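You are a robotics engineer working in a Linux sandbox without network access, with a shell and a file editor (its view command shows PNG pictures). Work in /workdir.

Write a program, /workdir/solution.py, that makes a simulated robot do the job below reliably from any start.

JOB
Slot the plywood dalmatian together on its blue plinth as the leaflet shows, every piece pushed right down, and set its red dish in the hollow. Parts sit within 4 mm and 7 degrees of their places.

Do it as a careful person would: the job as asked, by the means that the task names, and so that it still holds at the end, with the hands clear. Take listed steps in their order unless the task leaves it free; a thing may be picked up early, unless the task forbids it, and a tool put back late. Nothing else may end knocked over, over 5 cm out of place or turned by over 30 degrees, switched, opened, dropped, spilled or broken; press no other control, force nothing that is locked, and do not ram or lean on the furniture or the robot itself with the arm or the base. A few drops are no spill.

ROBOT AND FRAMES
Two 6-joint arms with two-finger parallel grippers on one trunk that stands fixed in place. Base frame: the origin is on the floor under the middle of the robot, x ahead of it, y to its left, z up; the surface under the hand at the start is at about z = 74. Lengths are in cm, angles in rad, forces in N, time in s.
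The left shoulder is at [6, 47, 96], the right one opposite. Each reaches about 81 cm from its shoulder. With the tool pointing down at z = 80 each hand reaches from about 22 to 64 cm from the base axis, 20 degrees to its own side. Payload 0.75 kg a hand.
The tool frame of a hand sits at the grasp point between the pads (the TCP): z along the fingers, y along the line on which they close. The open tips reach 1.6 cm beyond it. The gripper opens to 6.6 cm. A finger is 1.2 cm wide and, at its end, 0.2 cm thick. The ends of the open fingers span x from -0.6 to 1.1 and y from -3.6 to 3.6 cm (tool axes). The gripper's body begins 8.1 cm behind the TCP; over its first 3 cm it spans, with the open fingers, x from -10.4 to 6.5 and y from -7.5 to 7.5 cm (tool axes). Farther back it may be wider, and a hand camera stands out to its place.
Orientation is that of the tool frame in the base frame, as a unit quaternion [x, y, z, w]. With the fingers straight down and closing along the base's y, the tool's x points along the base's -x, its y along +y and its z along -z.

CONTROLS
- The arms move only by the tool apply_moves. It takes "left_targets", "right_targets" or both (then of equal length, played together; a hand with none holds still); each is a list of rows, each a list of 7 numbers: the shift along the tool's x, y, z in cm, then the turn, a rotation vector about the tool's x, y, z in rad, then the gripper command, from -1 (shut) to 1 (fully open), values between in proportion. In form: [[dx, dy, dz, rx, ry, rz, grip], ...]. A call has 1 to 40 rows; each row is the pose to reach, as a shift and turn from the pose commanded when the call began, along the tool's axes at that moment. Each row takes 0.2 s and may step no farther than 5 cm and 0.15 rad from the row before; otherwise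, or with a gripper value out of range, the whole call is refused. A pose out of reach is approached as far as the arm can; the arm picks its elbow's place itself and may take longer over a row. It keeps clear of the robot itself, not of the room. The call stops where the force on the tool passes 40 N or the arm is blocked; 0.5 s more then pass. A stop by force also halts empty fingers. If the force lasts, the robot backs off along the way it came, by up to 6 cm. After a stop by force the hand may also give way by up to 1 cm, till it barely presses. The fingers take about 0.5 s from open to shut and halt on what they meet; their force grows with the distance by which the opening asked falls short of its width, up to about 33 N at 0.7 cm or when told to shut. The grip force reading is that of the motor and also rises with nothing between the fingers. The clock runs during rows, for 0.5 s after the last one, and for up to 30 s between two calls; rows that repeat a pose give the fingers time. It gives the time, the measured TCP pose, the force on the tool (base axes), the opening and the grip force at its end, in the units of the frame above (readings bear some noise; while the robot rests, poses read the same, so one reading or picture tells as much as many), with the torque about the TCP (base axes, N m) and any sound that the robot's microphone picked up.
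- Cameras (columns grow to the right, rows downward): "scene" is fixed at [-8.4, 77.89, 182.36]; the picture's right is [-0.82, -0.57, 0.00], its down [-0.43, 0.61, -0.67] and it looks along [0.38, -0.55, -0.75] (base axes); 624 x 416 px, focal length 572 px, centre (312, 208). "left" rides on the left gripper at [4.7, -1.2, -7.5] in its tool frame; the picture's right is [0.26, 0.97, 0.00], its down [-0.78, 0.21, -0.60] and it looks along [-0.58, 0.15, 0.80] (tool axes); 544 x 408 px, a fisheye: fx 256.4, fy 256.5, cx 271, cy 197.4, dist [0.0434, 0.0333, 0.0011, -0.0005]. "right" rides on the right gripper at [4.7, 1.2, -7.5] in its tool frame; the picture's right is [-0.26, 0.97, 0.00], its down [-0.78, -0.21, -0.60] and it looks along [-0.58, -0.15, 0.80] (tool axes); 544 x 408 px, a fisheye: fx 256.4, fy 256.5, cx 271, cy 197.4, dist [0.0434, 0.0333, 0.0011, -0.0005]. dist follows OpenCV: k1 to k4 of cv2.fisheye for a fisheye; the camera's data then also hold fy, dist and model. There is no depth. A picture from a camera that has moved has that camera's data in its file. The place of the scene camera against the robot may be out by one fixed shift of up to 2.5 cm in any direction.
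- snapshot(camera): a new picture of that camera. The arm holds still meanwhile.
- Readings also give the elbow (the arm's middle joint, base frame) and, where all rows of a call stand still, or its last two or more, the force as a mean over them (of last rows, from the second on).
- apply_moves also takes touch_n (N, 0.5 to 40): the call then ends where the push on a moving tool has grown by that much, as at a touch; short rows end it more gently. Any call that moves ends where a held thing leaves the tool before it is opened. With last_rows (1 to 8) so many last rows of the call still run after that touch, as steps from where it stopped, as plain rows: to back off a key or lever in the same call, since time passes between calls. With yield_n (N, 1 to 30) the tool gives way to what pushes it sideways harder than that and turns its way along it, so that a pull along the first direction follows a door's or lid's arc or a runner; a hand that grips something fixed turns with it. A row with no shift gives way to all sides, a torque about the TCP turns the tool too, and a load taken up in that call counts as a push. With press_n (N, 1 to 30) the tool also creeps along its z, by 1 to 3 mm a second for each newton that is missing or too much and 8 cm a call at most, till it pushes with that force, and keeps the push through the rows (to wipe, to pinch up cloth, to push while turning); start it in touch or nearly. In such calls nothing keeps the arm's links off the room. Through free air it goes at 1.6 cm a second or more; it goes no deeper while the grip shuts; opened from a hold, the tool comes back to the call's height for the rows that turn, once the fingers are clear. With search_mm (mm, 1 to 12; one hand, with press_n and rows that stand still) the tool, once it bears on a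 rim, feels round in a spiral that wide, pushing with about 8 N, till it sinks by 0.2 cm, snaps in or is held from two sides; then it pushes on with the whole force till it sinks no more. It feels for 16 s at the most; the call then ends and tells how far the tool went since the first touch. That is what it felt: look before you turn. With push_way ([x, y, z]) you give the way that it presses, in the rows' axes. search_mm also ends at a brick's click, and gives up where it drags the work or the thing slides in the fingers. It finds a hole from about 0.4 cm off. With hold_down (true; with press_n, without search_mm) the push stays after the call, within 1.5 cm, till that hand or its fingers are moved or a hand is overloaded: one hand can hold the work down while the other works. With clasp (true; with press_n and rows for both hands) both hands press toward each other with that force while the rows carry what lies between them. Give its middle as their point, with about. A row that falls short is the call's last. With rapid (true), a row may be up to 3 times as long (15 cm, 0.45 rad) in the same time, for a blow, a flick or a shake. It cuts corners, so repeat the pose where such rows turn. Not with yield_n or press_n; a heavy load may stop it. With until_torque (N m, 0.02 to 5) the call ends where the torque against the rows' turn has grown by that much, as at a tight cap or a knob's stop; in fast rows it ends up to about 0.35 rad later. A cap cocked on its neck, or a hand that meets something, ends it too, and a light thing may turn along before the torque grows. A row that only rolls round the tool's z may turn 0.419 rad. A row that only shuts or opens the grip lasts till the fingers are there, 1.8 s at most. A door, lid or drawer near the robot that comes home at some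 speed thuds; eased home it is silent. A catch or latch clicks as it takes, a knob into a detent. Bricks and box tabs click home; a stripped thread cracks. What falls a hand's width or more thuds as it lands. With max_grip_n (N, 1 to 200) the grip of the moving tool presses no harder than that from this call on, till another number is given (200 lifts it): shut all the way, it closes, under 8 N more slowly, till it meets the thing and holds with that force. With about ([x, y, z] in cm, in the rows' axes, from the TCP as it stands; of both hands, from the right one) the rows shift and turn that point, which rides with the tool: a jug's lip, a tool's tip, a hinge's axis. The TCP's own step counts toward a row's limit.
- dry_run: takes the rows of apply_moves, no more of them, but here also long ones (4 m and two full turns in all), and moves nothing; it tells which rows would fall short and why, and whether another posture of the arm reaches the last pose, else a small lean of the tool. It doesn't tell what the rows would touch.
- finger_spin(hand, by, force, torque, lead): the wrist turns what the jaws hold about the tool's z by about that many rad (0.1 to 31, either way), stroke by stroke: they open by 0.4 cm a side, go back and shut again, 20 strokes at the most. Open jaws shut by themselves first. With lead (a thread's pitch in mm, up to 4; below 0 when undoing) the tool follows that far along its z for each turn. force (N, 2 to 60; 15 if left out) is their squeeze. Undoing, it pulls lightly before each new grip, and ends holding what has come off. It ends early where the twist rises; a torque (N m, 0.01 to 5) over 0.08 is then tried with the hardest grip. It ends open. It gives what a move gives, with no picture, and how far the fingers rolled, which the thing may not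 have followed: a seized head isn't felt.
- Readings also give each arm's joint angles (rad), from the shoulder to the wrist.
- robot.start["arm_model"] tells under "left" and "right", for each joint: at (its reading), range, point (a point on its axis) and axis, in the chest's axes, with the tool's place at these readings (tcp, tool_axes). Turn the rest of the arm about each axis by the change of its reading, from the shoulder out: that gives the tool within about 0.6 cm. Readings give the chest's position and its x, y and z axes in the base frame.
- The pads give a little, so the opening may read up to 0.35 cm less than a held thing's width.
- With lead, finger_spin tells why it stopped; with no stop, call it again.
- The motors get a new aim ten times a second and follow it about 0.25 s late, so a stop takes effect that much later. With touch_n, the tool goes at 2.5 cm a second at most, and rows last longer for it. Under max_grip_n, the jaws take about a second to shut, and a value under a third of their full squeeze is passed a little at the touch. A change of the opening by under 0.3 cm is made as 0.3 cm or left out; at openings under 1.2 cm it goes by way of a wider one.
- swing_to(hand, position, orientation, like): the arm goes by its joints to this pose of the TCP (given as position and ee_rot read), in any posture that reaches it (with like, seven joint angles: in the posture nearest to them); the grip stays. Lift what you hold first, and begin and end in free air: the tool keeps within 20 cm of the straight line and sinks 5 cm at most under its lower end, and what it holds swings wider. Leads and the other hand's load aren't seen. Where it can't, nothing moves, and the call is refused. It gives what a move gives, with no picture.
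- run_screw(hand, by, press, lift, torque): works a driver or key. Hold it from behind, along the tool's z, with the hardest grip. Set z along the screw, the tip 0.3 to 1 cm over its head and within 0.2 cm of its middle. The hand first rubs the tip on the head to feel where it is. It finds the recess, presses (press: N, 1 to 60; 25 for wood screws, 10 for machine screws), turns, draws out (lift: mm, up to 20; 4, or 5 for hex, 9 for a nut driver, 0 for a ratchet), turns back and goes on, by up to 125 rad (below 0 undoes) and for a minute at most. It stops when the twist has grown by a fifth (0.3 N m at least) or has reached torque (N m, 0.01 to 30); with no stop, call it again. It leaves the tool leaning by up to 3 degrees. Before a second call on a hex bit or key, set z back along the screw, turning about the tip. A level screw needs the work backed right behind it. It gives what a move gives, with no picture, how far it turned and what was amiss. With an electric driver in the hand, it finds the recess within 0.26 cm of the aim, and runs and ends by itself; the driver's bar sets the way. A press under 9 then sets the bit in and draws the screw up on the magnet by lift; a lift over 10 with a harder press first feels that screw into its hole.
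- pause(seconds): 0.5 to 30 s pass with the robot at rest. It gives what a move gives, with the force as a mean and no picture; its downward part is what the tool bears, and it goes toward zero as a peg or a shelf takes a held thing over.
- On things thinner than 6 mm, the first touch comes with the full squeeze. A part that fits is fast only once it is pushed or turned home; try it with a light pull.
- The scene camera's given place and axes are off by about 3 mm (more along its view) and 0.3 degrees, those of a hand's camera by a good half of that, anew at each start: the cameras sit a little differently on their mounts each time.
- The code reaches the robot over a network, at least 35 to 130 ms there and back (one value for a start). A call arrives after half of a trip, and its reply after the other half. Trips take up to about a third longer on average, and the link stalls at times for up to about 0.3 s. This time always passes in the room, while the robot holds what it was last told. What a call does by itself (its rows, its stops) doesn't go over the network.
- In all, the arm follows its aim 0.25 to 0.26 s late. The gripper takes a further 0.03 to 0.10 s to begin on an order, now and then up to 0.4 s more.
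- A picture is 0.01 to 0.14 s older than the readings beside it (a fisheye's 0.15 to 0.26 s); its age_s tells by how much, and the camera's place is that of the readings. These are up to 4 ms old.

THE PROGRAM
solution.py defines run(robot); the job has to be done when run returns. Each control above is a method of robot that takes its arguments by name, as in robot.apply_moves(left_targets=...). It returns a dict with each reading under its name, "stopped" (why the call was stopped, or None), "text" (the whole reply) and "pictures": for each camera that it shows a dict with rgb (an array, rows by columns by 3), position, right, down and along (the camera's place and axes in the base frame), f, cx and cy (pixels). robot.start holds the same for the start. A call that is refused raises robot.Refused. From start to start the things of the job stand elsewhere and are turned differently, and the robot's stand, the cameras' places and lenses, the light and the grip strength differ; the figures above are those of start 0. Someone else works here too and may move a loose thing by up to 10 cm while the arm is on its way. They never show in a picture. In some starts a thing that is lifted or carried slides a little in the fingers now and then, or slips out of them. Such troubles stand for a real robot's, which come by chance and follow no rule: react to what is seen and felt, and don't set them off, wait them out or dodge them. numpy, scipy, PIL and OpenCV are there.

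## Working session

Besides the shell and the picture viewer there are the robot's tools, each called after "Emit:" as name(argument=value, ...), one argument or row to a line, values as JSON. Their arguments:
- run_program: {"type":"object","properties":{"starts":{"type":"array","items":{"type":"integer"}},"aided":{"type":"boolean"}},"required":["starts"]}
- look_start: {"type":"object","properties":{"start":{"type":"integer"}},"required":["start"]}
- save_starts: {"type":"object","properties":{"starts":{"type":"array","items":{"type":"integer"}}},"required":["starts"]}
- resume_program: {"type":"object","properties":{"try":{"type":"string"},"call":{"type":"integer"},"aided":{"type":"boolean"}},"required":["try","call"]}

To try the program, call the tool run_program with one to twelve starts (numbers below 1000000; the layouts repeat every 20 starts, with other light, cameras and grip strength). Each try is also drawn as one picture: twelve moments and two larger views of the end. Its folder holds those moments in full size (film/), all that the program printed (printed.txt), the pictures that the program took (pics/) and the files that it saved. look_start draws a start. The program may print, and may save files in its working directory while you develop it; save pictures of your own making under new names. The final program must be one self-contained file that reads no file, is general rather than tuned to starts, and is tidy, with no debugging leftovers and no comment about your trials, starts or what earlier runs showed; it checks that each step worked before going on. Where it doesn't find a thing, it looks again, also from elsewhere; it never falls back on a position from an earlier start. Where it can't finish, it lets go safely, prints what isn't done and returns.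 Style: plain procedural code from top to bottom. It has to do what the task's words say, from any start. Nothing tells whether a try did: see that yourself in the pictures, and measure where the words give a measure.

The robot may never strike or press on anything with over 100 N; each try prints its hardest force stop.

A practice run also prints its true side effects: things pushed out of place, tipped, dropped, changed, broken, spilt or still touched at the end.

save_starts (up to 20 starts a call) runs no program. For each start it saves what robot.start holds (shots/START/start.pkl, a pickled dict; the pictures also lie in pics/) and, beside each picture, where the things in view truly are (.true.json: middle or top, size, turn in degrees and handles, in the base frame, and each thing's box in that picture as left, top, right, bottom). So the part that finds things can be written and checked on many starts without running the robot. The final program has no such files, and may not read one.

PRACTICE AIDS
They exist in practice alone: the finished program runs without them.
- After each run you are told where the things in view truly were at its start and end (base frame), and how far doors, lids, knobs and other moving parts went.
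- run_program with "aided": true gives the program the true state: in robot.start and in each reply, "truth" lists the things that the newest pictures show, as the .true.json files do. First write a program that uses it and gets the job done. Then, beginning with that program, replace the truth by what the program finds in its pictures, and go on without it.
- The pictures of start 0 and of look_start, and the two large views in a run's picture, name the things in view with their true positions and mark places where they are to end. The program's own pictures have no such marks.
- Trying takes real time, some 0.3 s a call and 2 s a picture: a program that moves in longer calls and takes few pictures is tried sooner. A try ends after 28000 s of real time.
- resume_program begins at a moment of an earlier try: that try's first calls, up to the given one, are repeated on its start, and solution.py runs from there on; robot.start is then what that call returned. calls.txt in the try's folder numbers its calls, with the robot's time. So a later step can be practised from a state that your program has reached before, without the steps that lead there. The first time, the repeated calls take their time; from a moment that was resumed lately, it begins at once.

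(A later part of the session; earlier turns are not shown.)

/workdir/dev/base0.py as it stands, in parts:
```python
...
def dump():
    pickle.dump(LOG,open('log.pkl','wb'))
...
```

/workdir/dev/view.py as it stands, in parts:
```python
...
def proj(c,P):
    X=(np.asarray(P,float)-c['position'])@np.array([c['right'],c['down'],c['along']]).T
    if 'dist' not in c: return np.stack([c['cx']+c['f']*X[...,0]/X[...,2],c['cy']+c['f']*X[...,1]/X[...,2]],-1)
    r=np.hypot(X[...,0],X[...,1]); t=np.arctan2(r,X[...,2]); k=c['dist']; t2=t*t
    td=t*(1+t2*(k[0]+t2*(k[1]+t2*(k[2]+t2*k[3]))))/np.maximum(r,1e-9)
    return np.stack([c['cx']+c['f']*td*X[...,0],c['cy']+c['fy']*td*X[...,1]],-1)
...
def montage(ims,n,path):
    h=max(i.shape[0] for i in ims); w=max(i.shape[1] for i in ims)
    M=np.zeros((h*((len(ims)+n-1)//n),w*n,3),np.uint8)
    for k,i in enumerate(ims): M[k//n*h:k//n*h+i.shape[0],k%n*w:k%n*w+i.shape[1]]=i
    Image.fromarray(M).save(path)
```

View /tmp/x.png

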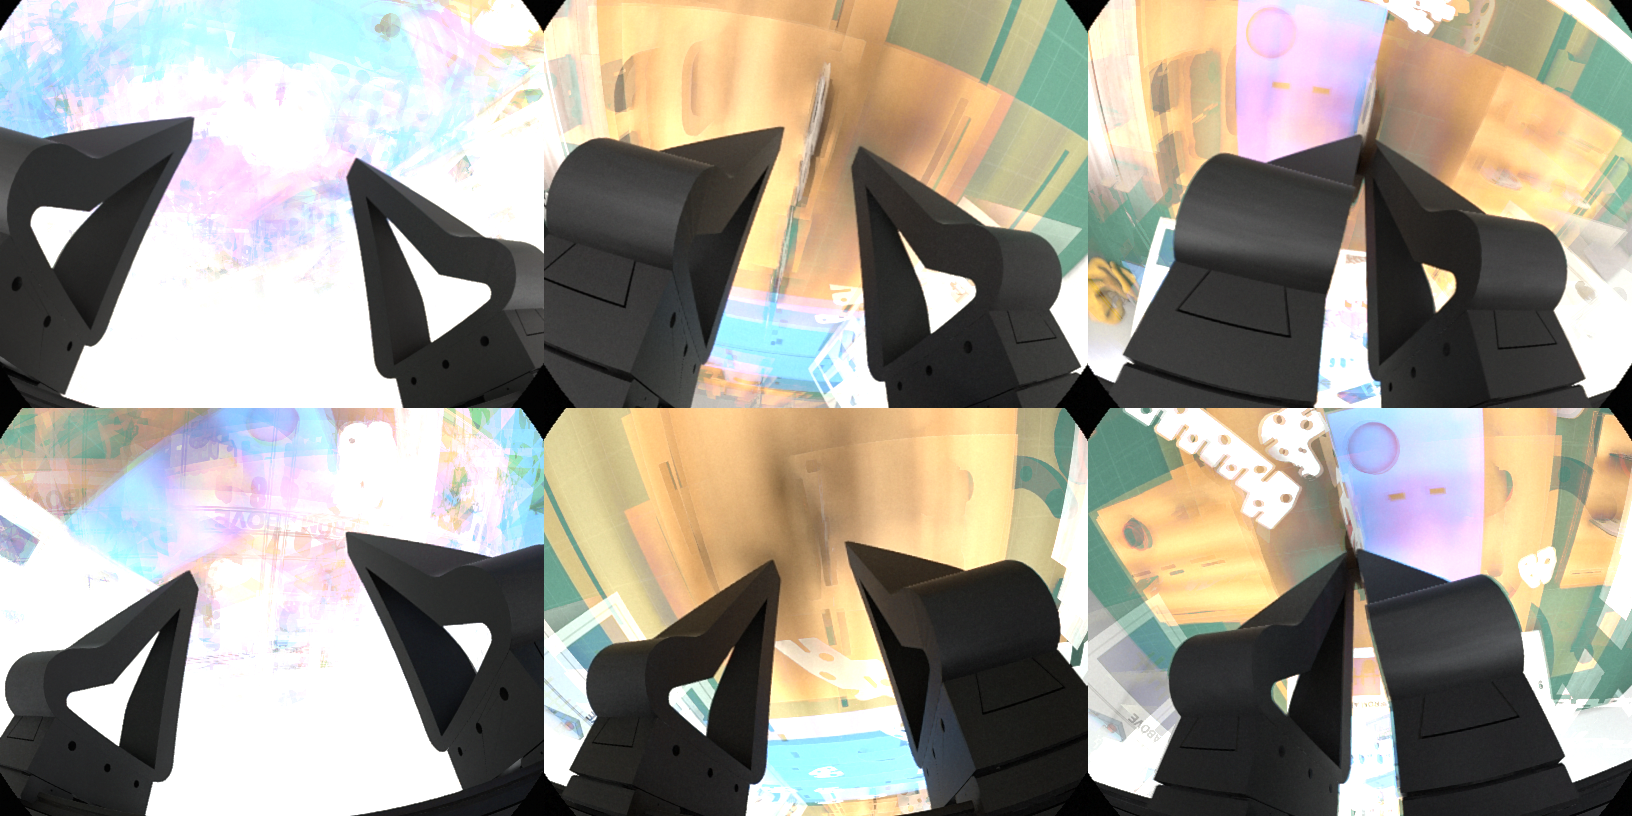

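```bash
cd /workdir; cat > /tmp/f.py <<'E'
import sys; sys.path.insert(0,'dev')
from view import *
from scipy.spatial.transform import Rotation as Rot
from scipy.optimize import minimize
from scipy.ndimage import binary_fill_holes
np.set_printoptions(precision=2,suppress=True,linewidth=200)
G={};W={};C={}
for run in ['004_start3','005_start3','006_start3']:
    L=pickle.load(open(f'runs/{run}/log.pkl','rb')); last=None
    for t,r,c in L:
        if 'left_position' in r: last=r
        if t.startswith('snap'):
            h=list(r['pictures'])[0]; w=last[h+'_gripper_width']; k=(h,round(w*2)/2)
            G.setdefault(k,[]).append(r['pictures'][h]['rgb']); W.setdefault(k,[]).append(w)
st=pickle.load(open('shots/3/start.pkl','rb'))
for h in ('left','right'):
    c=dict(st['pictures'][h]); R=Rot.from_quat(st[h+'_ee_rot']).as_matrix()
    c['position']=R.T@(c['position']-st[h+'_position'])
    for k in ('right','down','along'): c[k]=R.T@c[k]
    C[h]=c
D=[]
for h in ('left','right'):
    for w in (6.5,3.0,0.5):
        a=np.percentile(np.array(G[(h,w)]).astype(float),90,axis=0)
        m=(a.max(2)<85)&((a.max(2)-a.min(2))<16); m[:100]=0
        m=cv2.morphologyEx(m.astype(np.uint8),cv2.MORPH_OPEN,np.ones((3,3)))
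        m2=m.copy(); m2[-1]=1; m2[200:,0]=1; m2[200:,-1]=1
        n,lab,stt,_=cv2.connectedComponentsWithStats(1-m)
        for i in range(1,n):
            if stt[i,4]<7000 and stt[i,0]>0 and stt[i,0]+stt[i,2]<544 and stt[i,1]+stt[i,3]<400: m[lab==i]=1
        D.append((h,np.median(W[(h,w)]),m,a))
def hulls(p):
    x0,x1,t0,xb,tb,zb,xa,za,ta,xc,zc,rc,y1,xd,y2,zt=p[:16]
    A=[(x1,0,zt),(x1,t0,zt),(x0,0,zt),(x0,t0,zt),(xb,0,zb),(xb,tb,zb),(xa,0,za),(xa,ta,za)]
    B=[(xc+rc*np.cos(a),y,zc+rc*np.sin(a)) for a in np.radians([-30,10,50,90]) for y in (0,y1)]+[(xd,0,-8),(xd,y2,-8),(xa,0,za),(xa,y2,za),(xa,0,-8),(xa,y2,-8)]
    return np.array(A),np.array(B)
def draw(p,h,w):
    m=np.zeros((408,544),np.uint8); off=np.r_[p[16:18],0] if h=='left' else np.r_[-p[16],p[18],0]
    for s in (-1,1):
        for H in hulls(p):
            P=H*[1,s,1]+[0,s*w/2,0]+off
            i,j=np.triu_indices(len(P),1); Q=np.concatenate([P,(P[i]+P[j])/2])
            cv2.fillConvexPoly(m,cv2.convexHull((proj(C[h],Q)*16).astype(np.int32)),255,cv2.LINE_AA,4)
    return m/255.
wt=np.clip((400-np.arange(408))/150.,0,2)[:,None]**2
def cost(p): return sum((np.abs(draw(p,h,w)-m)*wt).sum() for h,w,m,a in D)
p=np.array([-.2,.4,.2,2.3,1.8,-3.3,-2,-5,1.8,2,-4.3,1,2.2,1.6,2.4,1.6,0,0,0])
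r=minimize(cost,p,method='Powell',options=dict(maxfev=5000,xtol=.01,ftol=1e-3)); p=r.x; print(p,r.fun)
for H in hulls(p): print(H.round(2).tolist())
ims=[]
for h,w,m,a in D:
    im=np.clip(a*1.6,0,255).astype(np.uint8).copy(); cs,_=cv2.findContours((draw(p,h,w)>.5).astype(np.uint8),cv2.RETR_LIST,cv2.CHAIN_APPROX_NONE); cv2.drawContours(im,cs,-1,(255,0,0),1); ims.append(im[80:])
montage(ims,3,'/tmp/x.png')
E
python3 /tmp/f.py
```

```text
[ 0.11  0.8   0.15  2.02  1.99 -3.43 -0.54 -2.45  4.98  1.2  -4.91  1.52  2.63  1.06  2.32  1.8   0.12 -0.1  -0.07] 31661.04903267974
[[0.8, 0.0, 1.8], [0.8, 0.15, 1.8], [0.11, 0.0, 1.8], [0.11, 0.15, 1.8], [2.02, 0.0, -3.43], [2.02, 1.99, -3.43], [-0.54, 0.0, -2.45], [-0.54, 4.98, -2.45]]
[[2.52, 0.0, -5.67], [2.52, 2.63, -5.67], [2.7, 0.0, -4.65], [2.7, 2.63, -4.65], [2.18, 0.0, -3.75], [2.18, 2.63, -3.75], [1.2, 0.0, -3.39], [1.2, 2.63, -3.39], [1.06, 0.0, -8.0], [1.06, 2.32, -8.0], [-0.54, 0.0, -2.45], [-0.54, 2.32, -2.45], [-0.54, 0.0, -8.0], [-0.54, 2.32, -8.0]]
```

View /tmp/x.png

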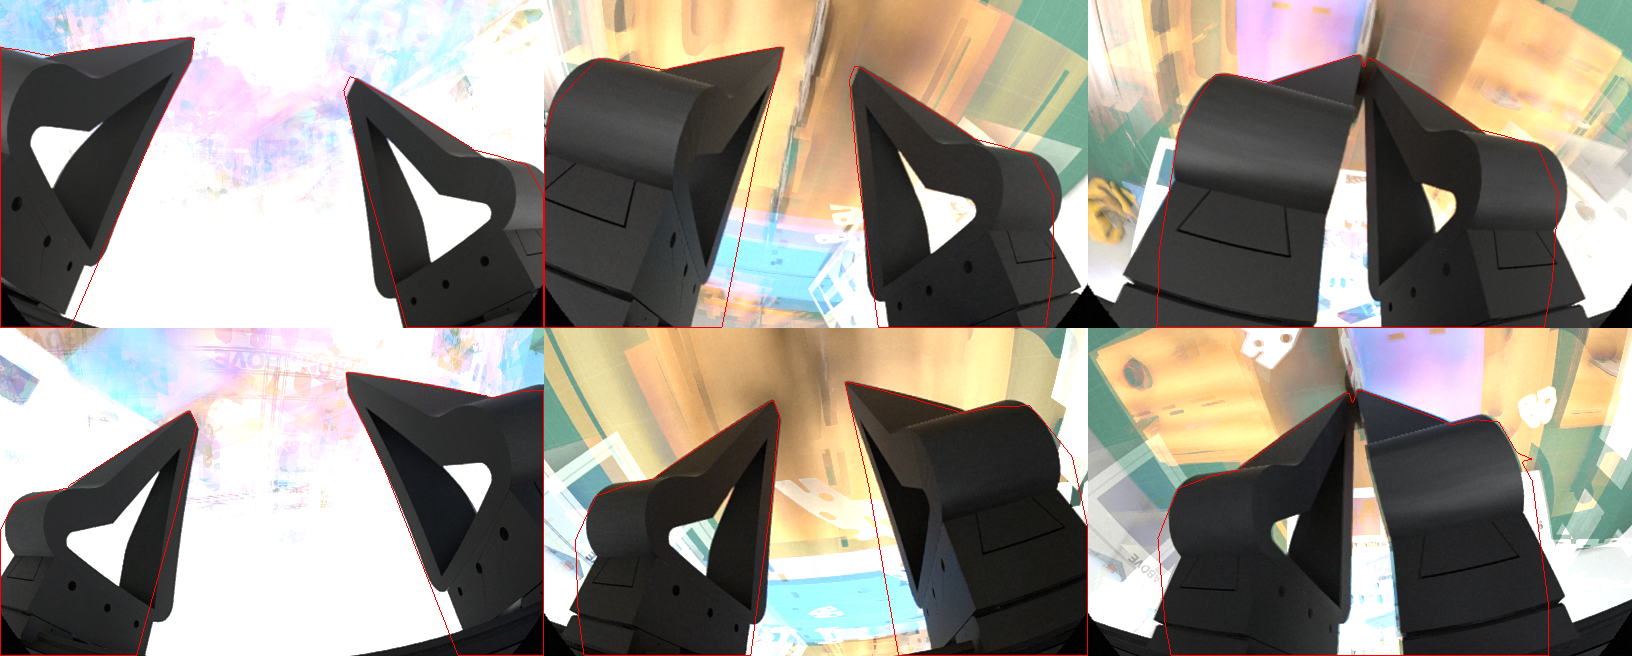

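```bash
cd /workdir; cat > /tmp/g.py <<'E'
exec(open('/tmp/f.py').read().split('D=[]')[0])
from scipy.optimize import least_squares
O={'tipA':[('left',6.6,-1,193,117),('left',6.6,1,356,158),('left',2.97,-1,239,127),('left',2.97,1,316,147),('left',.33,-1,272,135),('right',6.6,-1,191,163),('right',6.6,1,347,125),('right',2.97,-1,230,153),('right',2.97,1,302,134),('right',.33,1,270,141)],
'tipB':[('left',6.6,-1,193,140),('left',6.6,1,347,178),('left',2.97,1,308,167),('right',6.6,-1,198,181),('right',6.6,1,349,148),('right',2.97,-1,237,172)],
'base':[('left',6.6,-1,97,343),('left',6.6,1,378,372),('left',2.97,1,326,376),('left',.33,1,281,375),('right',6.6,-1,170,368),('right',6.6,1,437,338),('right',2.97,-1,218,372)],
'junc':[('left',6.6,1,476,236),('left',2.97,1,437,222),('left',.33,1,372,212),('right',6.6,-1,68,243),('right',2.97,-1,100,229),('right',.33,-1,155,222)],
'juncin':[('left',6.6,-1,97,158),('left',6.6,1,452,236),('left',2.97,1,403,222),('left',.33,1,338,210),('right',6.6,1,436,169),('right',.33,-1,193,220)],
'corner':[('left',2.97,1,541,343),('left',.33,1,496,378),('left',.33,-1,36,354),('right',2.97,-1,26,364),('right',.33,-1,67,372),('right',.33,1,476,348)]}
for k,o in O.items():
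    f=lambda p: np.concatenate([proj(C[h],p*[1,s,1]+[0,s*w/2,0])-(u,v) for h,w,s,u,v in o])
    r=least_squares(f,np.array([0,0,0.])); print(k,r.x,r.fun.round(0))
print({k:np.median(v) for k,v in W.items()})
E
python3 /tmp/g.py
```

```text
tipA [0.87 0.04 1.68] [ 1.  4. -3.  2.  0.  4. -3.  2.  0.  3. -3. -2.  2. -4. -2. -4.  1. -3. -0. -2.]
tipB [ 0.12 -0.12  1.22] [-0.  3. -2.  1. -3.  2. -3. -1.  1. -4. -1. -2.]
base [-2.69  0.85 -5.47] [ 4. -5. -4. -2. -3. -5.  0. -5. -4.  7.  7.  5. -1.  4.]
junc [ 2.31  1.45 -4.04] [ 2.  1. -8.  4.  9.  3. -9. -3.  8. -0.  2. -4.]
juncin [ 2.16  0.57 -4.02] [-0.  2. -0. -0. -9.  2.  0.  2. 15. -6.  8. -5.]
corner [ 2.02  2.61 -7.03] [-18.  15. -13. -10.  21. -13. -15.   2. -15.   5.  19.   6.]
{('left', 6.5): np.float64(6.6), ('right', 6.5): np.float64(6.6), ('left', 3.0): np.float64(3.0), ('left', 0.5): np.float64(0.335), ('right', 3.0): np.float64(2.97), ('right', 0.5): np.float64(0.34), ('right', 0.0): np.float64(0.0)}
```

```bash
cd /workdir; cat > dev/p1_vision.py <<'E'
# ---------------------------------------------------------------- geometry

def turn(axis, degrees):
    return Rot.from_euler(axis, degrees, degrees=True).as_matrix()


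def pose(position=(0, 0, 0), rotation=np.eye(3)):
    T = np.eye(4)
    T[:3, :3], T[:3, 3] = rotation, position
    return T


def inv(T):
    return pose(-T[:3, :3].T @ T[:3, 3], T[:3, :3].T)


def apply(T, points):
    return np.asarray(points, float) @ T[:3, :3].T + T[:3, 3]


def nudge(d):
    """The pose of a shift d[:3] and a rotation vector d[3:]."""
    return pose(d[:3], Rot.from_rotvec(d[3:]).as_matrix())


def gap(A, B):
    """Shift and rotation vector from pose A to pose B, in A's axes."""
    D = inv(A) @ B
    return np.r_[D[:3, 3], Rot.from_matrix(D[:3, :3]).as_rotvec()]


def unit(v):
    return v / np.maximum(np.linalg.norm(v, axis=-1, keepdims=True), 1e-9)


def spread(cm, degrees):
    return np.r_[np.ones(3) * cm, np.radians(np.ones(3) * degrees)]


# ---------------------------------------------------------------- shapes

COLOURS = {
    'unknown': (90, 90, 90), 'mat': (68, 112, 95), 'blue': (90, 145, 215), 'blue side': (42, 85, 135),
    'blue slot': (30, 50, 85), 'hollow': (70, 115, 175), 'wood': (200, 148, 88), 'wood side': (125, 85, 45),
    'wood slot': (60, 42, 28), 'white': (160, 155, 150), 'cut': (72, 52, 42), 'spot': (38, 36, 36),
    'red': (125, 34, 32), 'stud': (150, 105, 35), 'black': (38, 34, 34), 'tan': (120, 92, 50),
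    'dish rim': (170, 55, 52), 'dish': (105, 28, 28)}
LABEL = {name: k for k, name in enumerate(COLOURS)}
LOG_COLOURS = np.log(np.array(list(COLOURS.values())) + 25.0)


def circle(u, v, radius, n=20):
    a = np.arange(n) * 2 * np.pi / n
    return np.c_[u + radius * np.cos(a), v + radius * np.sin(a)]


def rectangle(u, v, width, height):
    return np.array([(-1, -1), (1, -1), (1, 1), (-1, 1)]) * (width / 2, height / 2) + (u, v)


def along_outline(outline, step):
    """Points spaced along a closed outline, with its direction at each."""
    points, ways = [], []
    for a, b in zip(outline, np.roll(outline, -1, 0)):
        n = max(1, round(np.linalg.norm(b - a) / step))
        points += [a + (b - a) * (k + 0.5) / n for k in range(n)]
        ways += [unit(b - a)] * n
    return np.array(points), np.array(ways)


def make_shape(outline, thick, face, side, marks=(), step=0.15):
    """A slab: an outline in (u, v), thick along w, with coloured marks on its faces."""
    outline = np.array(outline, float)
    low, high = outline.min(0), outline.max(0)
    cell = 0.02
    chart = np.zeros(np.ceil((high - low)[::-1] / cell).astype(int) + 2, np.uint8)
    points, ways = [], []
    for line, label, pitch in [(outline, face, step)] + [(m, name, min(step, 0.2)) for m, name in marks]:
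        inside = chart > 0
        cv2.fillPoly(chart, [np.round((line - low) / cell * 8).astype(np.int32)], LABEL[label], shift=3)
        if line is not outline:
            chart[~inside] = 0
        p, t = along_outline(line, pitch)
        for w in (thick / 2, -thick / 2):
            points.append(np.c_[p, np.full(len(p), w)])
            ways.append(np.c_[t, np.zeros(len(p))])
    if len(outline) == 4:
        points.append([(u, v, w * thick) for u, v in outline for w in np.linspace(-0.35, 0.35, 5)])
        ways.append([(0, 0, 1)] * 20)
    return {'outline': outline, 'low': np.r_[low, -thick / 2], 'high': np.r_[high, thick / 2], 'cell': cell,
            'chart': chart, 'side': LABEL[side], 'points': np.concatenate(points), 'ways': np.concatenate(ways)}


def cast(origin, rays, bodies):
    """Distance, colour label and body number of what each ray meets first."""
    far = np.full(len(rays), 500.0)
    label = np.zeros(len(rays), int)
    owner = np.full(len(rays), -1)
    t = (TABLE_Z - origin[2]) / np.minimum(rays[:, 2], -1e-6)
    far[t < far], label[t < 500] = t[t < far], LABEL['mat']
    for number, (shape, T) in enumerate(bodies):
        o, d = apply(inv(T), origin), rays @ T[:3, :3]
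        d = np.where(np.abs(d) < 1e-9, 1e-9, d)
        a, b = (shape['low'] - o) / d, (shape['high'] - o) / d
        first, last = np.minimum(a, b), np.maximum(a, b)
        k = np.nonzero((first.max(1) < last.min(1)) & (last.min(1) > 0) & (first.max(1) < far))[0]
        if not len(k):
            continue
        d, t0, t1 = d[k], first[k, 2], last[k, 2]
        cell = np.round((o[:2] + t0[:, None] * d[:, :2] - shape['low'][:2]) / shape['cell'])
        within = (cell >= 0).all(1) & (cell < shape['chart'].shape[::-1]).all(1) & (t0 > 0)
        cell = np.where(within[:, None], cell, 0).astype(int)
        met = np.where(within, shape['chart'][cell[:, 1], cell[:, 0]], 0)
        t = np.where(met > 0, t0, np.inf)
        m = np.nonzero(met == 0)[0]
        if len(m):
            start = shape['outline'] - o[:2]
            edge = np.roll(start, -1, 0) - start
            cross = d[m, :1] * edge[:, 1] - d[m, 1:2] * edge[:, 0] + 1e-12
            s = (start[:, 0] * edge[:, 1] - start[:, 1] * edge[:, 0]) / cross
            f = (start[:, 0] * d[m, 1:2] - start[:, 1] * d[m, :1]) / cross
            good = (f >= 0) & (f <= 1) & (s > np.maximum(t0[m, None], 0)) & (s < t1[m, None])
            t[m], met[m] = np.where(good, s, np.inf).min(1), shape['side']
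        nearer = t < far[k]
        k = k[nearer]
        far[k], label[k], owner[k] = t[nearer], met[nearer], number
    return far, label, owner


# ---------------------------------------------------------------- cameras

def to_pixels(lens, X):
    """Pixels of points given in the camera's axes."""
    r = np.maximum(np.hypot(X[..., 0], X[..., 1]), 1e-9)
    t = np.arctan2(r, X[..., 2])
    if 'dist' in lens:
        k, t2 = lens['dist'], np.minimum(t * t, 2.5)
        scale = t * (1 + t2 * (k[0] + t2 * (k[1] + t2 * (k[2] + t2 * k[3])))) / r
    else:
        scale = np.tan(np.minimum(t, 1.5)) / r
    return np.stack([lens['cx'] + PIXEL + lens['f'] * scale * X[..., 0],
                     lens['cy'] + PIXEL + lens.get('fy', lens['f']) * scale * X[..., 1]], -1)


def to_rays(lens, pixels):
    """Unit rays in the camera's axes through these pixels."""
    q = (pixels - (lens['cx'] + PIXEL, lens['cy'] + PIXEL)) / (lens['f'], lens.get('fy', lens['f']))
    r = np.maximum(np.linalg.norm(q, axis=-1), 1e-9)
    t = np.arctan(r)
    if 'dist' in lens:
        k = lens['dist']
        grid = np.linspace(0, 1.5, 600)
        t = np.interp(r, grid * (1 + grid ** 2 * (k[0] + grid ** 2 * (k[1] + grid ** 2 * (k[2] + grid ** 2 * k[3])))), grid)
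    return np.concatenate([q * (np.sin(t) / r)[..., None], np.cos(t)[..., None]], -1)


def camera_pose(picture):
    axes = np.array([picture['right'], picture['down'], picture['along']], float).T
    return pose(picture['position'], Rot.from_matrix(axes).as_matrix())


FINGER_HULLS = [
    np.array([(0.85, 0, 1.7), (0.85, 0.2, 1.7), (0.05, 0, 1.7), (0.05, 0.2, 1.7), (2.1, 0.2, -3.5), (2.1, 2.0, -3.5),
              (-2.7, 0.4, -5.5), (-2.7, 2.5, -5.5)]),
    np.array([(x, y, z) for x, z in [(2.6, -5.7), (2.75, -4.7), (2.2, -3.75), (1.2, -3.4), (-2.7, -5.5), (-2.7, -8)]
              for y in (0.2, 2.7)] + [(1.6, 0.2, -8), (1.6, 3.6, -8)])]


def free_pixels(picture, mount=None, opening=0.0):
    """Where the picture shows the room: not its rim, nor the hand's own fingers."""
    rows, columns = picture['rgb'].shape[:2]
    free = np.zeros((rows, columns), np.uint8)
    free[4:-4, 4:-4] = 1
    if mount is not None:
        v, u = np.mgrid[:rows, :columns]
        free[(np.hypot(u - picture['cx'], v - picture['cy']) > 288) | (v > 375)] = 0
        fingers = np.zeros_like(free)
        for side in (-1, 1):
            for hull in FINGER_HULLS:
                P = apply(inv(mount), hull * (1, side, 1) + (0, side * opening / 2, 0))
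                P = ((P[:, None] + P[None]) / 2).reshape(-1, 3)
                cv2.fillConvexPoly(fingers, cv2.convexHull(to_pixels(picture, P).astype(np.int32)), 1)
        free[cv2.dilate(fingers, np.ones((11, 11), np.uint8)) > 0] = 0
    return free > 0


# ---------------------------------------------------------------- fitting shapes to a picture

def read_at(image, pixels):
    p = pixels.astype(np.float32)
    return cv2.remap(image, p[..., 0], p[..., 1], cv2.INTER_LINEAR, borderMode=cv2.BORDER_REPLICATE)


def seen_edges(view, camera, bodies, wanted):
    """The edge points of the wanted bodies that the camera should see, with the step in colour across each."""
    lens, back = view['picture'], inv(camera)
    local = np.concatenate([bodies[k][0]['points'] for k in wanted])
    way = np.concatenate([bodies[k][0]['ways'] @ bodies[k][1][:3, :3].T for k in wanted])
    world = np.concatenate([apply(bodies[k][1], bodies[k][0]['points']) for k in wanted])
    owner = np.concatenate([np.full(len(bodies[k][0]['points']), k) for k in wanted])
    pixel = to_pixels(lens, apply(back, world))
    tangent = (to_pixels(lens, apply(back, world + 0.01 * way)) - pixel) * 100
    at = np.clip(np.round(pixel).astype(int), 0, np.array(view['free'].shape[::-1]) - 1)
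    k = np.nonzero(view['free'][at[:, 1], at[:, 0]])[0]
    sight = world[k] - camera[:3, 3]
    k = k[cast(camera[:3, 3], unit(sight), bodies)[0] > np.linalg.norm(sight, axis=1) - 0.06]
    heading = (np.arctan2(tangent[k, 1], tangent[k, 0]) // 0.8).astype(int) + 4
    k = k[np.unique(((at[k, 0] // 2) * 1000 + at[k, 1] // 2) * 10 + heading, return_index=True)[1]]
    normal = unit(tangent[k])[:, ::-1] * (1, -1)
    across = pixel[k, None] + normal[:, None] * np.array([-1.3, 1.3])[:, None]
    rays = to_rays(lens, across.reshape(-1, 2)) @ camera[:3, :3].T
    label = cast(camera[:3, 3], rays, bodies)[1].reshape(-1, 2)
    step = LOG_COLOURS[label[:, 1]] - LOG_COLOURS[label[:, 0]]
    good = (np.linalg.norm(step, axis=1) > 0.3) & (label > 0).all(1)
    k = k[good]
    return {'local': local[k], 'owner': owner[k], 'normal': normal[good], 'step': step[good], 'label': label[good]}


def edge_motion(view, camera, bodies, edges, loose):
    """Pixels of the edge points, and how they move as the camera and each loose body are nudged."""
    X = np.zeros((len(edges['owner']), 3))
    J = np.zeros((len(X), 3, 6 + 6 * len(loose)))
    for k in np.unique(edges['owner']):
        m = edges['owner'] == k
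        X[m] = apply(inv(camera) @ bodies[k][1], edges['local'][m])
    for column, (frame, members) in enumerate([(view['pivot'], None)] + loose):
        m = np.ones(len(X), bool) if members is None else np.isin(edges['owner'], members)
        F = frame if members is None else inv(camera) @ frame
        block = np.zeros((m.sum(), 3, 6))
        block[:, :, :3] = F[:3, :3]
        block[:, :, 3:] = np.cross(F[:3, :3].T[None], (X[m] - F[:3, 3])[:, None]).transpose(0, 2, 1)
        J[m, :, 6 * column:6 * column + 6] = -block if members is None else block
    pixel = to_pixels(view['picture'], X)
    D = np.stack([(to_pixels(view['picture'], X + 1e-3 * e) - pixel) * 1e3 for e in np.eye(3)], -1)
    return pixel, D @ J


def match_edges(view, pixel, edges, reach):
    """How far along its normal each edge point finds its edge in the picture, and how clear that edge is."""
    s = np.arange(-np.ceil(reach) - 2, np.ceil(reach) + 2.1, 0.5)
    normal = edges['normal']
    line = pixel[:, None] + normal[:, None] * s[:, None]
    side = normal[:, None, ::-1] * (0.8, -0.8)
    profile = (read_at(view['log'], line + side) + read_at(view['log'], line - side)) / 2
    change = profile[:, 4:] - profile[:, :-4]
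    s = s[2:-2]
    response = np.einsum('nsc,nc->ns', change, unit(edges['step']))
    response *= np.clip(response / (np.linalg.norm(change, axis=2) + 1e-6), 0, 1) ** 2
    response *= read_at(view['free'].astype(np.float32), line[:, 2:-2]) > 0.5
    peak = (response[:, 1:-1] >= response[:, :-2]) & (response[:, 1:-1] > response[:, 2:])
    expected = 0.4 * np.linalg.norm(edges['step'], axis=1)[:, None]
    score = peak * np.tanh(response[:, 1:-1] / expected) * np.exp(-0.5 * (s[1:-1] / (0.8 * reach)) ** 2)
    k, n = score.argmax(1) + 1, np.arange(len(pixel))
    a, b, c = response[n, k - 1], response[n, k], response[n, k + 1]
    shift = s[k] + 0.25 * np.clip((a - c) / np.minimum(a - 2 * b + c, -1e-6), -1, 1)
    clear = np.clip((b - 0.06) / np.minimum(expected[:, 0], 0.25), 0, 1) * (score.max(1) > 0)
    return shift, clear


def coarse_search(view, pixel, motion, edges, sigma):
    """The nudge within about sigma that lays the edge points best on edges of the picture."""
    rng = np.random.default_rng(0)
    k = rng.permutation(len(pixel))[:350]
    pixel, motion = pixel[k], motion[k]
    template = (edges['normal'][k, :, None] * unit(edges['step'][k])[:, None]).reshape(-1, 6).astype(np.float32)
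    size = np.linalg.norm(edges['step'][k], axis=1)
    mean, root = np.zeros(len(sigma)), np.diag(sigma)
    rows, columns = view['free'].shape
    for _ in range(9):
        wobble = np.sqrt(np.mean(np.sum((motion @ root) ** 2, axis=(1, 2))))
        if wobble < 1.2:
            break
        blur = float(np.clip(wobble / 5, 1.0, 5.0))
        soft = cv2.GaussianBlur(view['log'], (0, 0), blur)
        slope = np.concatenate([np.gradient(soft, axis=1), np.gradient(soft, axis=0)], 2) * (2.5 * blur + 1)
        slope *= view['free'][..., None]
        tries = mean + rng.standard_normal((1200, len(sigma))) @ root.T
        at = np.round(pixel + np.einsum('nij,kj->kni', motion, tries)).astype(int)
        found = slope[np.clip(at[..., 1], 0, rows - 1), np.clip(at[..., 0], 0, columns - 1)]
        score = np.tanh(np.einsum('knc,nc->kn', found, template) / (0.7 * size)).mean(1)
        score -= 0.002 * ((tries / sigma) ** 2).sum(1)
        best = tries[np.argsort(-score)[:30]]
        mean = best[:10].mean(0)
        root = np.linalg.cholesky(0.8 * np.cov(best.T) + 0.15 * root @ root.T)
    return mean


def fit(view, camera, camera_sigma, bodies, wanted, loose=(), search=True):
    """Moves the camera and the loose groups of bodies until the wanted bodies' edges lie on the picture's.

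    bodies: (shape, pose) pairs. loose: (frame, body numbers, sigma) for each group that may be off as one.
    Gives the camera, each group's frame, the share of each body's edges found, and the remaining doubt.
    """
    sigma = np.concatenate([camera_sigma] + [group[2] for group in loose]) + 1e-6
    x = np.zeros(len(sigma))

    def placed():
        moved, frames = list(bodies), []
        for n, (frame, members, _) in reversed(list(enumerate(loose))):
            shift = frame @ nudge(x[6 * n + 6:6 * n + 12]) @ inv(frame)
            frames = [(shift @ f if set(m) <= set(members) else f, m) for f, m in frames]
            frames.insert(0, (shift @ frame, members))
            for k in members:
                moved[k] = (moved[k][0], shift @ moved[k][1])
        return camera @ view['pivot'] @ nudge(x[:6]) @ inv(view['pivot']), moved, frames

    result = {'camera': camera, 'frames': [group[0] for group in loose], 'bodies': list(bodies), 'doubt': sigma,
              'found': np.zeros(len(bodies)), 'count': np.zeros(len(bodies))}
    for stage, reach in enumerate([0] * search + [6, 4, 3, 2.5, 2, 2, 1.5, 1.5]):
        now, moved, frames = placed()
        if stage in (0, 1, 3, 6):
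            edges = seen_edges(view, now, moved, wanted)
        if len(edges['owner']) < 12:
            return result
        pixel, motion = edge_motion(view, now, moved, edges, frames)
        if reach == 0:
            x += coarse_search(view, pixel, motion, edges, sigma)
            continue
        shift, clear = match_edges(view, pixel, edges, reach)
        A = np.einsum('ni,nij->nj', edges['normal'], motion)
        step = np.zeros(len(x))
        for _ in range(4):
            weight = clear / (1 + ((shift - A @ step) / (0.25 * reach)) ** 2) ** 2 / EDGE_NOISE ** 2
            H = A.T @ (A * weight[:, None]) + np.diag(sigma ** -2)
            step = np.linalg.solve(H, A.T @ (weight * shift) - x / sigma ** 2)
        x += step
    now, moved, frames = placed()
    hit = (clear > 0.3) & (np.abs(shift - A @ step) < 1.1)
    count = np.bincount(edges['owner'], minlength=len(bodies))
    result.update(camera=now, frames=[f for f, _ in frames], bodies=moved, count=count, edges=edges, hit=hit,
                  found=np.bincount(edges['owner'], hit, len(bodies)) / np.maximum(count, 1),
                  doubt=np.sqrt(np.diag(np.linalg.inv(H))), pixel=pixel, rest=shift - A @ step)
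    return result


def make_view(picture, mount=None, opening=0.0):
    smooth = cv2.GaussianBlur(picture['rgb'].astype(np.float32), (0, 0), 0.5)
    return {'picture': picture, 'log': np.log(smooth + 25), 'free': free_pixels(picture, mount, opening),
            'pivot': np.eye(4) if mount is None else inv(mount)}
E
cat > dev/lib.py <<'E'
import numpy as np, cv2, pickle, json, time
from scipy.spatial.transform import Rotation as Rot
from PIL import Image
TABLE_Z=74.0; PIXEL=0.0; EDGE_NOISE=1.2
exec(open('/workdir/dev/p1_vision.py').read())
np.set_printoptions(precision=2,suppress=True,linewidth=200)
def load(run):
    L=pickle.load(open(f'/workdir/runs/{run}/log.pkl','rb')); out=[]; last=None; mounts={}
    for t,r,c in L:
        if 'left_position' in r: last=r
        if t=='start':
            for h in ('left','right'):
                mounts[h]=inv(pose(r[h+'_position'],Rot.from_quat(r[h+'_ee_rot']).as_matrix()))@camera_pose(r['pictures'][h])
        if t.startswith('snap'):
            h=list(r['pictures'])[0]; p=r['pictures'][h]
            v=make_view(p,mounts[h],last[h+'_gripper_width']) if h!='scene' else make_view(p)
            v.update(tag=t[5:],hand=h,truth=r.get('truth'),reading=last,camera=camera_pose(p),mount=mounts.get(h))
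            out.append(v)
    return out
def montage(ims,n,path='/tmp/x.png'):
    h=max(i.shape[0] for i in ims); w=max(i.shape[1] for i in ims)
    M=np.zeros((h*((len(ims)+n-1)//n),w*n,3),np.uint8)
    for k,i in enumerate(ims): M[k//n*h:k//n*h+i.shape[0],k%n*w:k%n*w+i.shape[1]]=i
    Image.fromarray(M).save(path)
def overlay(v,res,z=1.5,crop=None,rot=True):
    im=cv2.resize(v['picture']['rgb'],None,fx=z,fy=z,interpolation=cv2.INTER_CUBIC)
    if 'pixel' in res:
        for p,h in zip(res['pixel'],res['hit']):
            x,y=np.round((p+.5)*z-.5).astype(int)
            if 0<=x<im.shape[1] and 0<=y<im.shape[0]: im[y:y+1+(z>2),x:x+1+(z>2)]=(0,255,0) if h else (255,0,255)
    if crop: im=im[int(crop[1]*z):int(crop[3]*z),int(crop[0]*z):int(crop[2]*z)]
    return np.ascontiguousarray(np.rot90(im,2)) if rot else im
def rectify(v,cam,T,box,res,w=0):
    a,b=np.meshgrid(np.arange(box[0],box[2],1/res)+.5/res,np.arange(box[3],box[1],-1/res)-.5/res)
    P=apply(inv(cam)@T,np.stack([a,b,np.full_like(a,w)],-1)); m=to_pixels(v['picture'],P).astype(np.float32)
    return cv2.remap(v['picture']['rgb'],m[...,0],m[...,1],cv2.INTER_CUBIC), cv2.remap(v['free'].astype(np.uint8),m[...,0],m[...,1],cv2.INTER_NEAREST)>0
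def board(t): return pose(t['centre'],turn('z',t['yaw']))
E
cat > /tmp/a.py <<'E'
exec(open('/workdir/dev/lib.py').read())
V=[v for v in load('005_start3') if v['tag']=='top']
PL=make_shape(rectangle(0,0,30,13),2.8,'blue','blue side',step=.3); RK=make_shape(rectangle(0,0,24,21),2.4,'wood','wood side',step=.3)
B=[(PL,pose([41.6,.57,75.4],turn('z',2))),(RK,pose([38.5,31.5,75.2],turn('z',-90))),(RK,pose([38.9,-28.9,75.2],turn('z',-94)))]
ims=[];rs=[]
for v in V:
    t=time.time()
    k=int(np.argmin([np.linalg.norm(b[1][:3,3]-(v['camera']@[0,-5,20,1])[:3]) for b in B]))
    r=fit(v,v['camera'],spread(1,3.5),B,[k])
    g=gap(v['camera']@v['pivot'],r['camera']@v['pivot'])
    print(v['hand'],k,g[:3],np.degrees(g[3:]),r['found'][k].round(2),r['count'][k],np.std(r['rest'][r['hit']]).round(2),round(time.time()-t,2))
    ims.append(overlay(v,r,.9)); rs.append((v,r,k))
montage(ims,4)
pickle.dump(rs,open('/tmp/top.pkl','wb'))
E
python3 /tmp/a.py
```

```text
left 0 [0.01 0.85 0.26] [-1.27  1.37  1.4 ] 0.85 150 0.07 0.09
left 0 [0.2  0.49 0.41] [-0.12  1.86  1.76] 0.53 167 0.12 0.11
left 0 [0.35 0.34 0.24] [0.66 2.35 1.58] 0.76 290 0.27 0.13
left 1 [-0.23  0.36 -0.1 ] [-1.92  1.06  0.93] 0.83 203 0.16 0.09
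left 1 [0.2  0.28 0.05] [1.01 2.12 1.27] 0.82 216 0.12 0.09
left 1 [-0.55 -0.03  0.13] [-1.66 -1.36  1.53] 0.95 218 0.14 0.09
right 0 [ 0.3  -0.37 -0.07] [ 2.32  4.82 -4.45] 0.73 298 0.22 0.13
right 0 [ 0.27 -0.64  0.35] [ 3.17  0.02 -5.28] 1.0 145 0.08 0.1
right 2 [ 0.02 -0.28 -0.26] [ 5.83 -0.53 -4.04] 0.95 207 0.16 0.09
right 2 [ 0.46 -0.55 -0.59] [ 1.57  4.83 -5.91] 0.92 212 0.14 0.1
right 2 [0.06 0.01 0.16] [ 1.13 -4.4  -7.02] 0.96 226 0.12 0.09
right 2 [ 0.28  0.08 -0.05] [-3.67 -2.14 -7.85] 0.99 206 0.13 0.09
```

View /tmp/x.png

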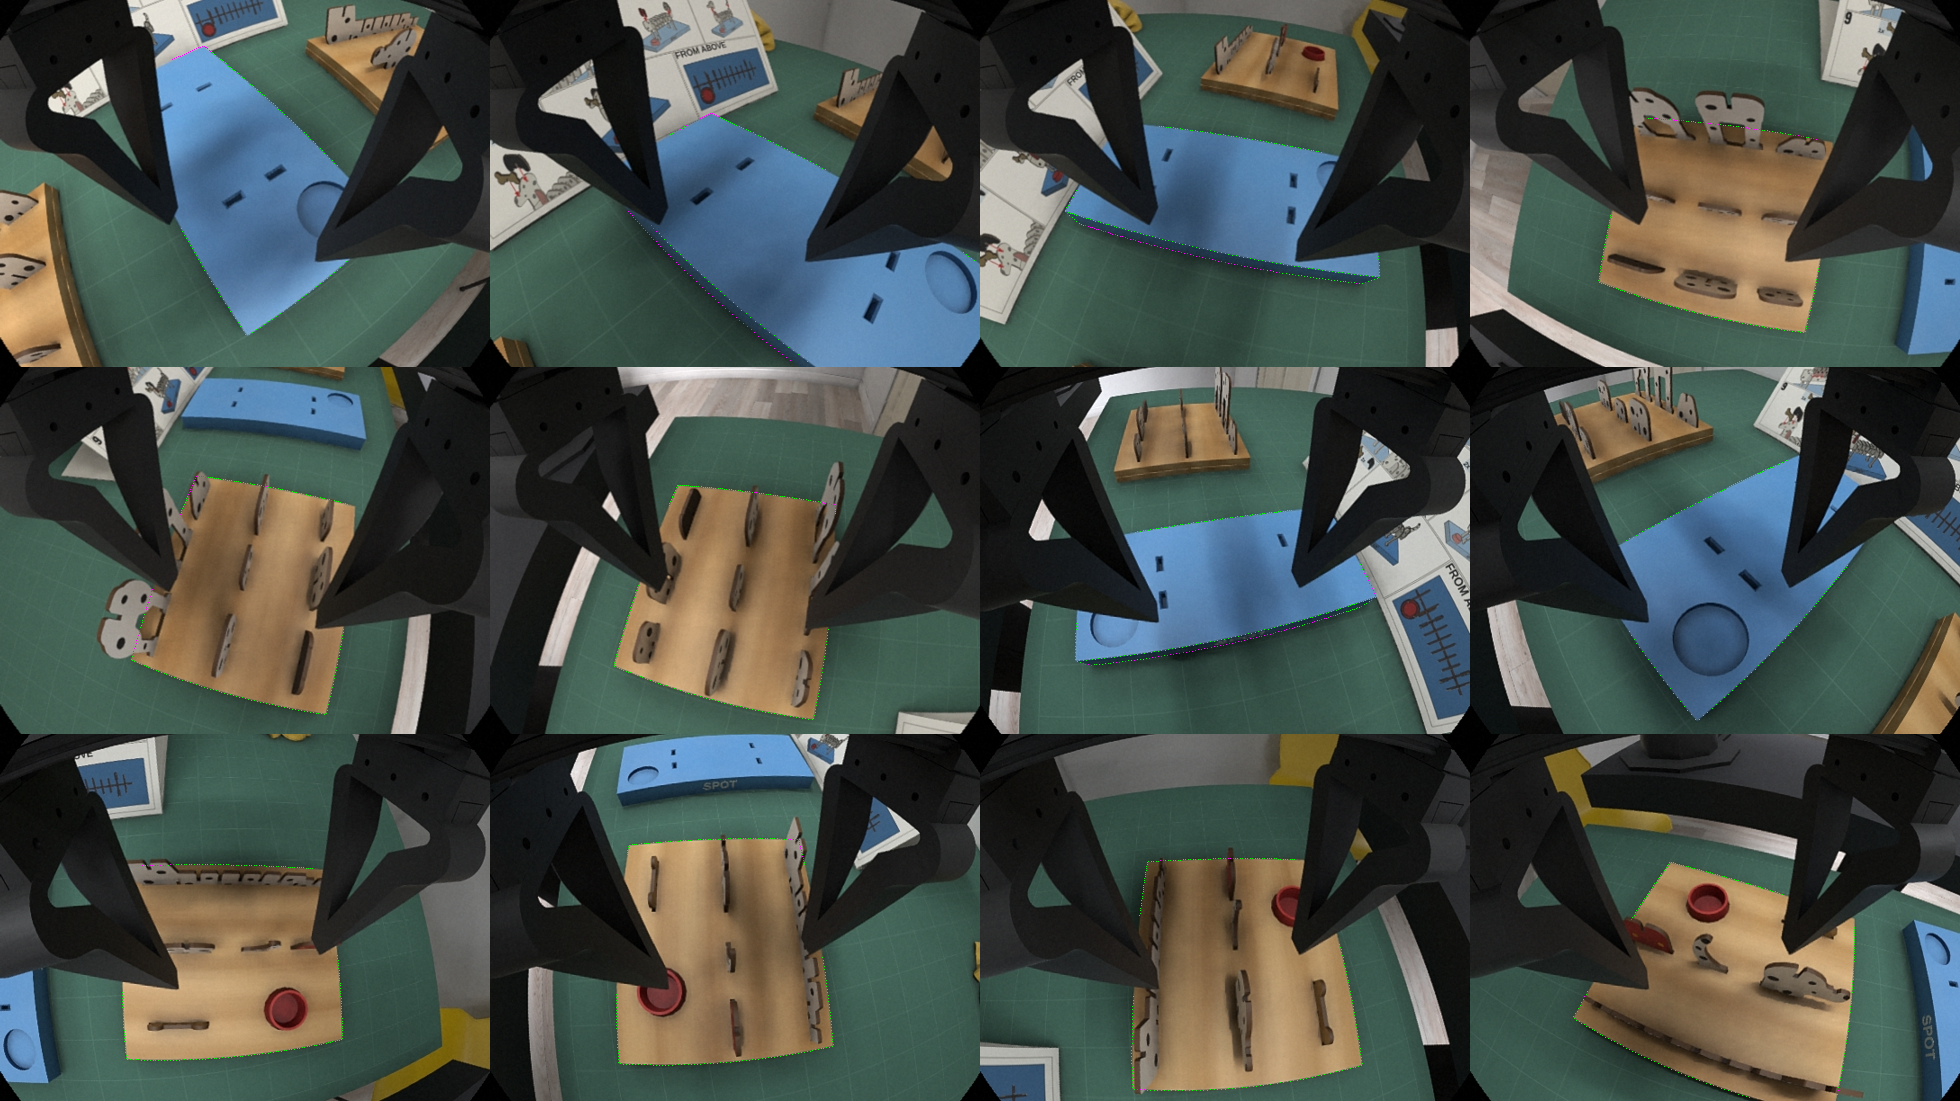

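```bash
cd /workdir; cat >> dev/lib.py <<'E'
def grid(im,box,res,step=1.0,col=(255,255,0),fs=.4):
    im=np.ascontiguousarray(im.astype(np.uint8))
    for u in np.arange(np.ceil(box[0]/step)*step,box[2],step):
        x=int(round((u-box[0])*res-.5)); cv2.putText(im,f'{u:g}',(x-6,im.shape[0]-3),0,fs,col,1)
        for v in np.arange(np.ceil(box[1]/step)*step,box[3],step):
            y=int(round((box[3]-v)*res-.5)); cv2.drawMarker(im,(x,y),col,0,4)
    for v in np.arange(np.ceil(box[1]/step)*step,box[3],step):
        cv2.putText(im,f'{v:g}',(1,int(round((box[3]-v)*res))+3),0,fs,col,1)
    return im
E
cat > /tmp/a.py <<'E'
exec(open('/workdir/dev/lib.py').read())
rs=pickle.load(open('/tmp/top.pkl','rb'))
T=pose([41.6,.57,75.4],turn('z',2))
ims=[]
for i,box in ((2,(-14.5,-6.5,-4.5,3.5)),(7,(-14.5,-6.5,-4.5,3.5)),(2,(3,-5,13,5))):
    v,r,k=rs[i]
    im,_=rectify(v,r['camera'],T,box,60,1.4); ims.append(grid(im,box,60))
montage(ims,3)
E
python3 /tmp/a.py
```

```text
(no output)
```

View /tmp/x.png

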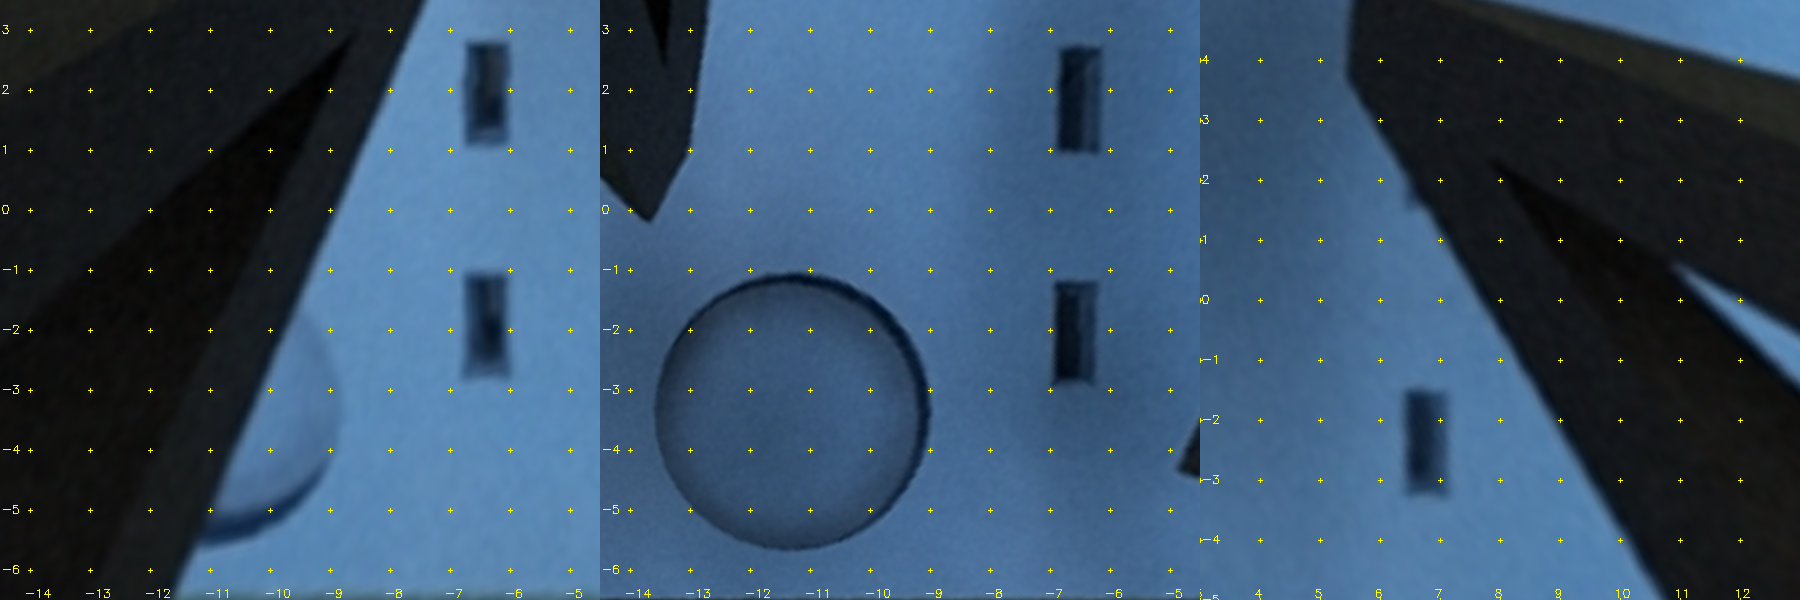

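```bash
cd /workdir; cat > /tmp/a.py <<'E'
exec(open('/workdir/dev/lib.py').read())
from scipy.optimize import least_squares
V=[v for v in load('005_start3') if v['tag'] in('top','fr','held hind legs','show hind legs','held large rib','show rump')]
T=pose([41.6,.57,75.4],turn('z',2))
def marks(p): return [(rectangle(p[0],s*p[1],p[4],p[5]),'blue slot') for s in (1,-1)]+[(rectangle(p[2],s*p[3],p[4],p[5]),'blue slot') for s in (1,-1)]+[(circle(p[6],p[7],p[8],32),'hollow')]
mk=lambda p: make_shape(rectangle(0,0,30,13),2.8,'blue','blue side',marks(p),step=.3)
p=np.array([-6.45,1.95,6.75,2.35,.72,1.7,-11.2,-3.3,2.3])
cams=[None]*len(V)
for it in range(3):
    S=mk(p); dS=[]
    for i in range(len(p)):
        q=p.copy(); q[i]+=1e-4; dS.append((mk(q)['points']-S['points'])/1e-4)
    dS=np.stack(dS,-1); idx={tuple(x):i for i,x in enumerate(S['points'])}
    Hs=np.eye(len(p))*1e-3; gs=np.zeros(len(p))
    for n,v in enumerate(V):
        r=fit(v,v['camera'] if cams[n] is None else cams[n],spread(1,3.5),[(S,T)],[0],search=cams[n] is None)
        if r['found'][0]<.5 or r['count'][0]<150: continue
        cams[n]=r['camera']; e=r['edges']
        px,mo=edge_motion(v,r['camera'],[(S,T)],e,[(T,[0])]); A=np.einsum('ni,nij->nj',e['normal'],mo)
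        sh,cl=match_edges(v,px,e,3 if it==0 else 2)
        Bm=np.einsum('ni,nij->nj',A[:,6:9],dS[[idx[tuple(x)] for x in e['local']]])
        w=cl/(1+(sh/(1.5 if it==0 else .6))**2); A=A[:,:6]
        Hc=A.T@(A*w[:,None])+np.diag(spread(1,3.5)**-2)*.1; X=A.T@(Bm*w[:,None])
        Hs+=Bm.T@(Bm*w[:,None])-X.T@np.linalg.solve(Hc,X); gs+=Bm.T@(w*sh)-X.T@np.linalg.solve(Hc,A.T@(w*sh))
    p=p+np.linalg.solve(Hs,gs); print(np.round(p,3).tolist(),sum(c is not None for c in cams))
A=turn('z',45)
for v,c in zip(V,cams):
    if c is not None and v['tag']=='fr':
        rd=v['camera']@v['pivot']; tr=c@v['pivot']
        print(A@(rd[:3,3]-[40,6,90]),A@(tr[:3,3]-rd[:3,3]),A@np.degrees(Rot.from_matrix(tr[:3,:3]@rd[:3,:3].T).as_rotvec()))
E
python3 /tmp/a.py
```

```text
Traceback (most recent call last):
  File "/tmp/a.py", line 12, in <module>
    q=p.copy(); q[i]+=1e-4; dS.append((mk(q)['points']-S['points'])/1e-4)
                                       ~~~~~~~~~~~~~~~^~~~~~~~~~~~
ValueError: operands could not be broadcast together with shapes (928,3) (912,3) 
```

```bash
cd /workdir; sed -i 's/.72,1.7,-11.2/.72,1.66,-11.2/' /tmp/a.py; python3 /tmp/a.py
```

```text
[-6.396, 1.941, 6.77, 2.379, 0.639, 1.681, -11.165, -3.286, 2.352] 29
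[-6.393, 1.94, 6.777, 2.382, 0.64, 1.683, -11.163, -3.285, 2.354] 29
[-6.392, 1.939, 6.78, 2.383, 0.64, 1.684, -11.163, -3.285, 2.355] 29
[-0.06  0.24 -0.04] [ 0.16  0.58 -0.16] [ 1.49  2.39 -1.44]
[1.29 0.09 0.17] [ 0.27  0.51 -0.16] [ 1.65  2.84 -1.56]
[ 0.11  0.16 -0.87] [ 0.12  0.62 -0.21] [ 1.26  2.36 -1.55]
[-0.44  0.22 -0.84] [ 0.12  0.58 -0.18] [ 1.42  2.37 -1.53]
[0.06 0.17 0.13] [ 0.16  0.57 -0.15] [ 1.48  2.5  -1.53]
[0.23 0.88 0.09] [ 0.13  0.58 -0.17] [ 1.4   2.38 -1.53]
[0.16 0.36 0.05] [ 0.14  0.57 -0.16] [ 1.49  2.46 -1.52]
[ 0.12 -0.28  0.05] [ 0.17  0.58 -0.16] [ 1.58  2.56 -1.54]
[ 0.09 -0.27  0.05] [ 0.18  0.58 -0.16] [ 1.56  2.56 -1.55]
[-0.14 -0.06  0.43] [ 0.18  0.56 -0.16] [ 1.51  2.54 -1.53]
[ 0.2  -0.1   0.17] [ 0.17  0.59 -0.18] [ 1.49  2.47 -1.53]
[ 0.28 -0.07 -0.12] [ 0.17  0.57 -0.16] [ 1.51  2.53 -1.55]
[ 0.07 -0.07 -0.16] [ 0.15  0.6  -0.19] [ 1.43  2.47 -1.56]
```

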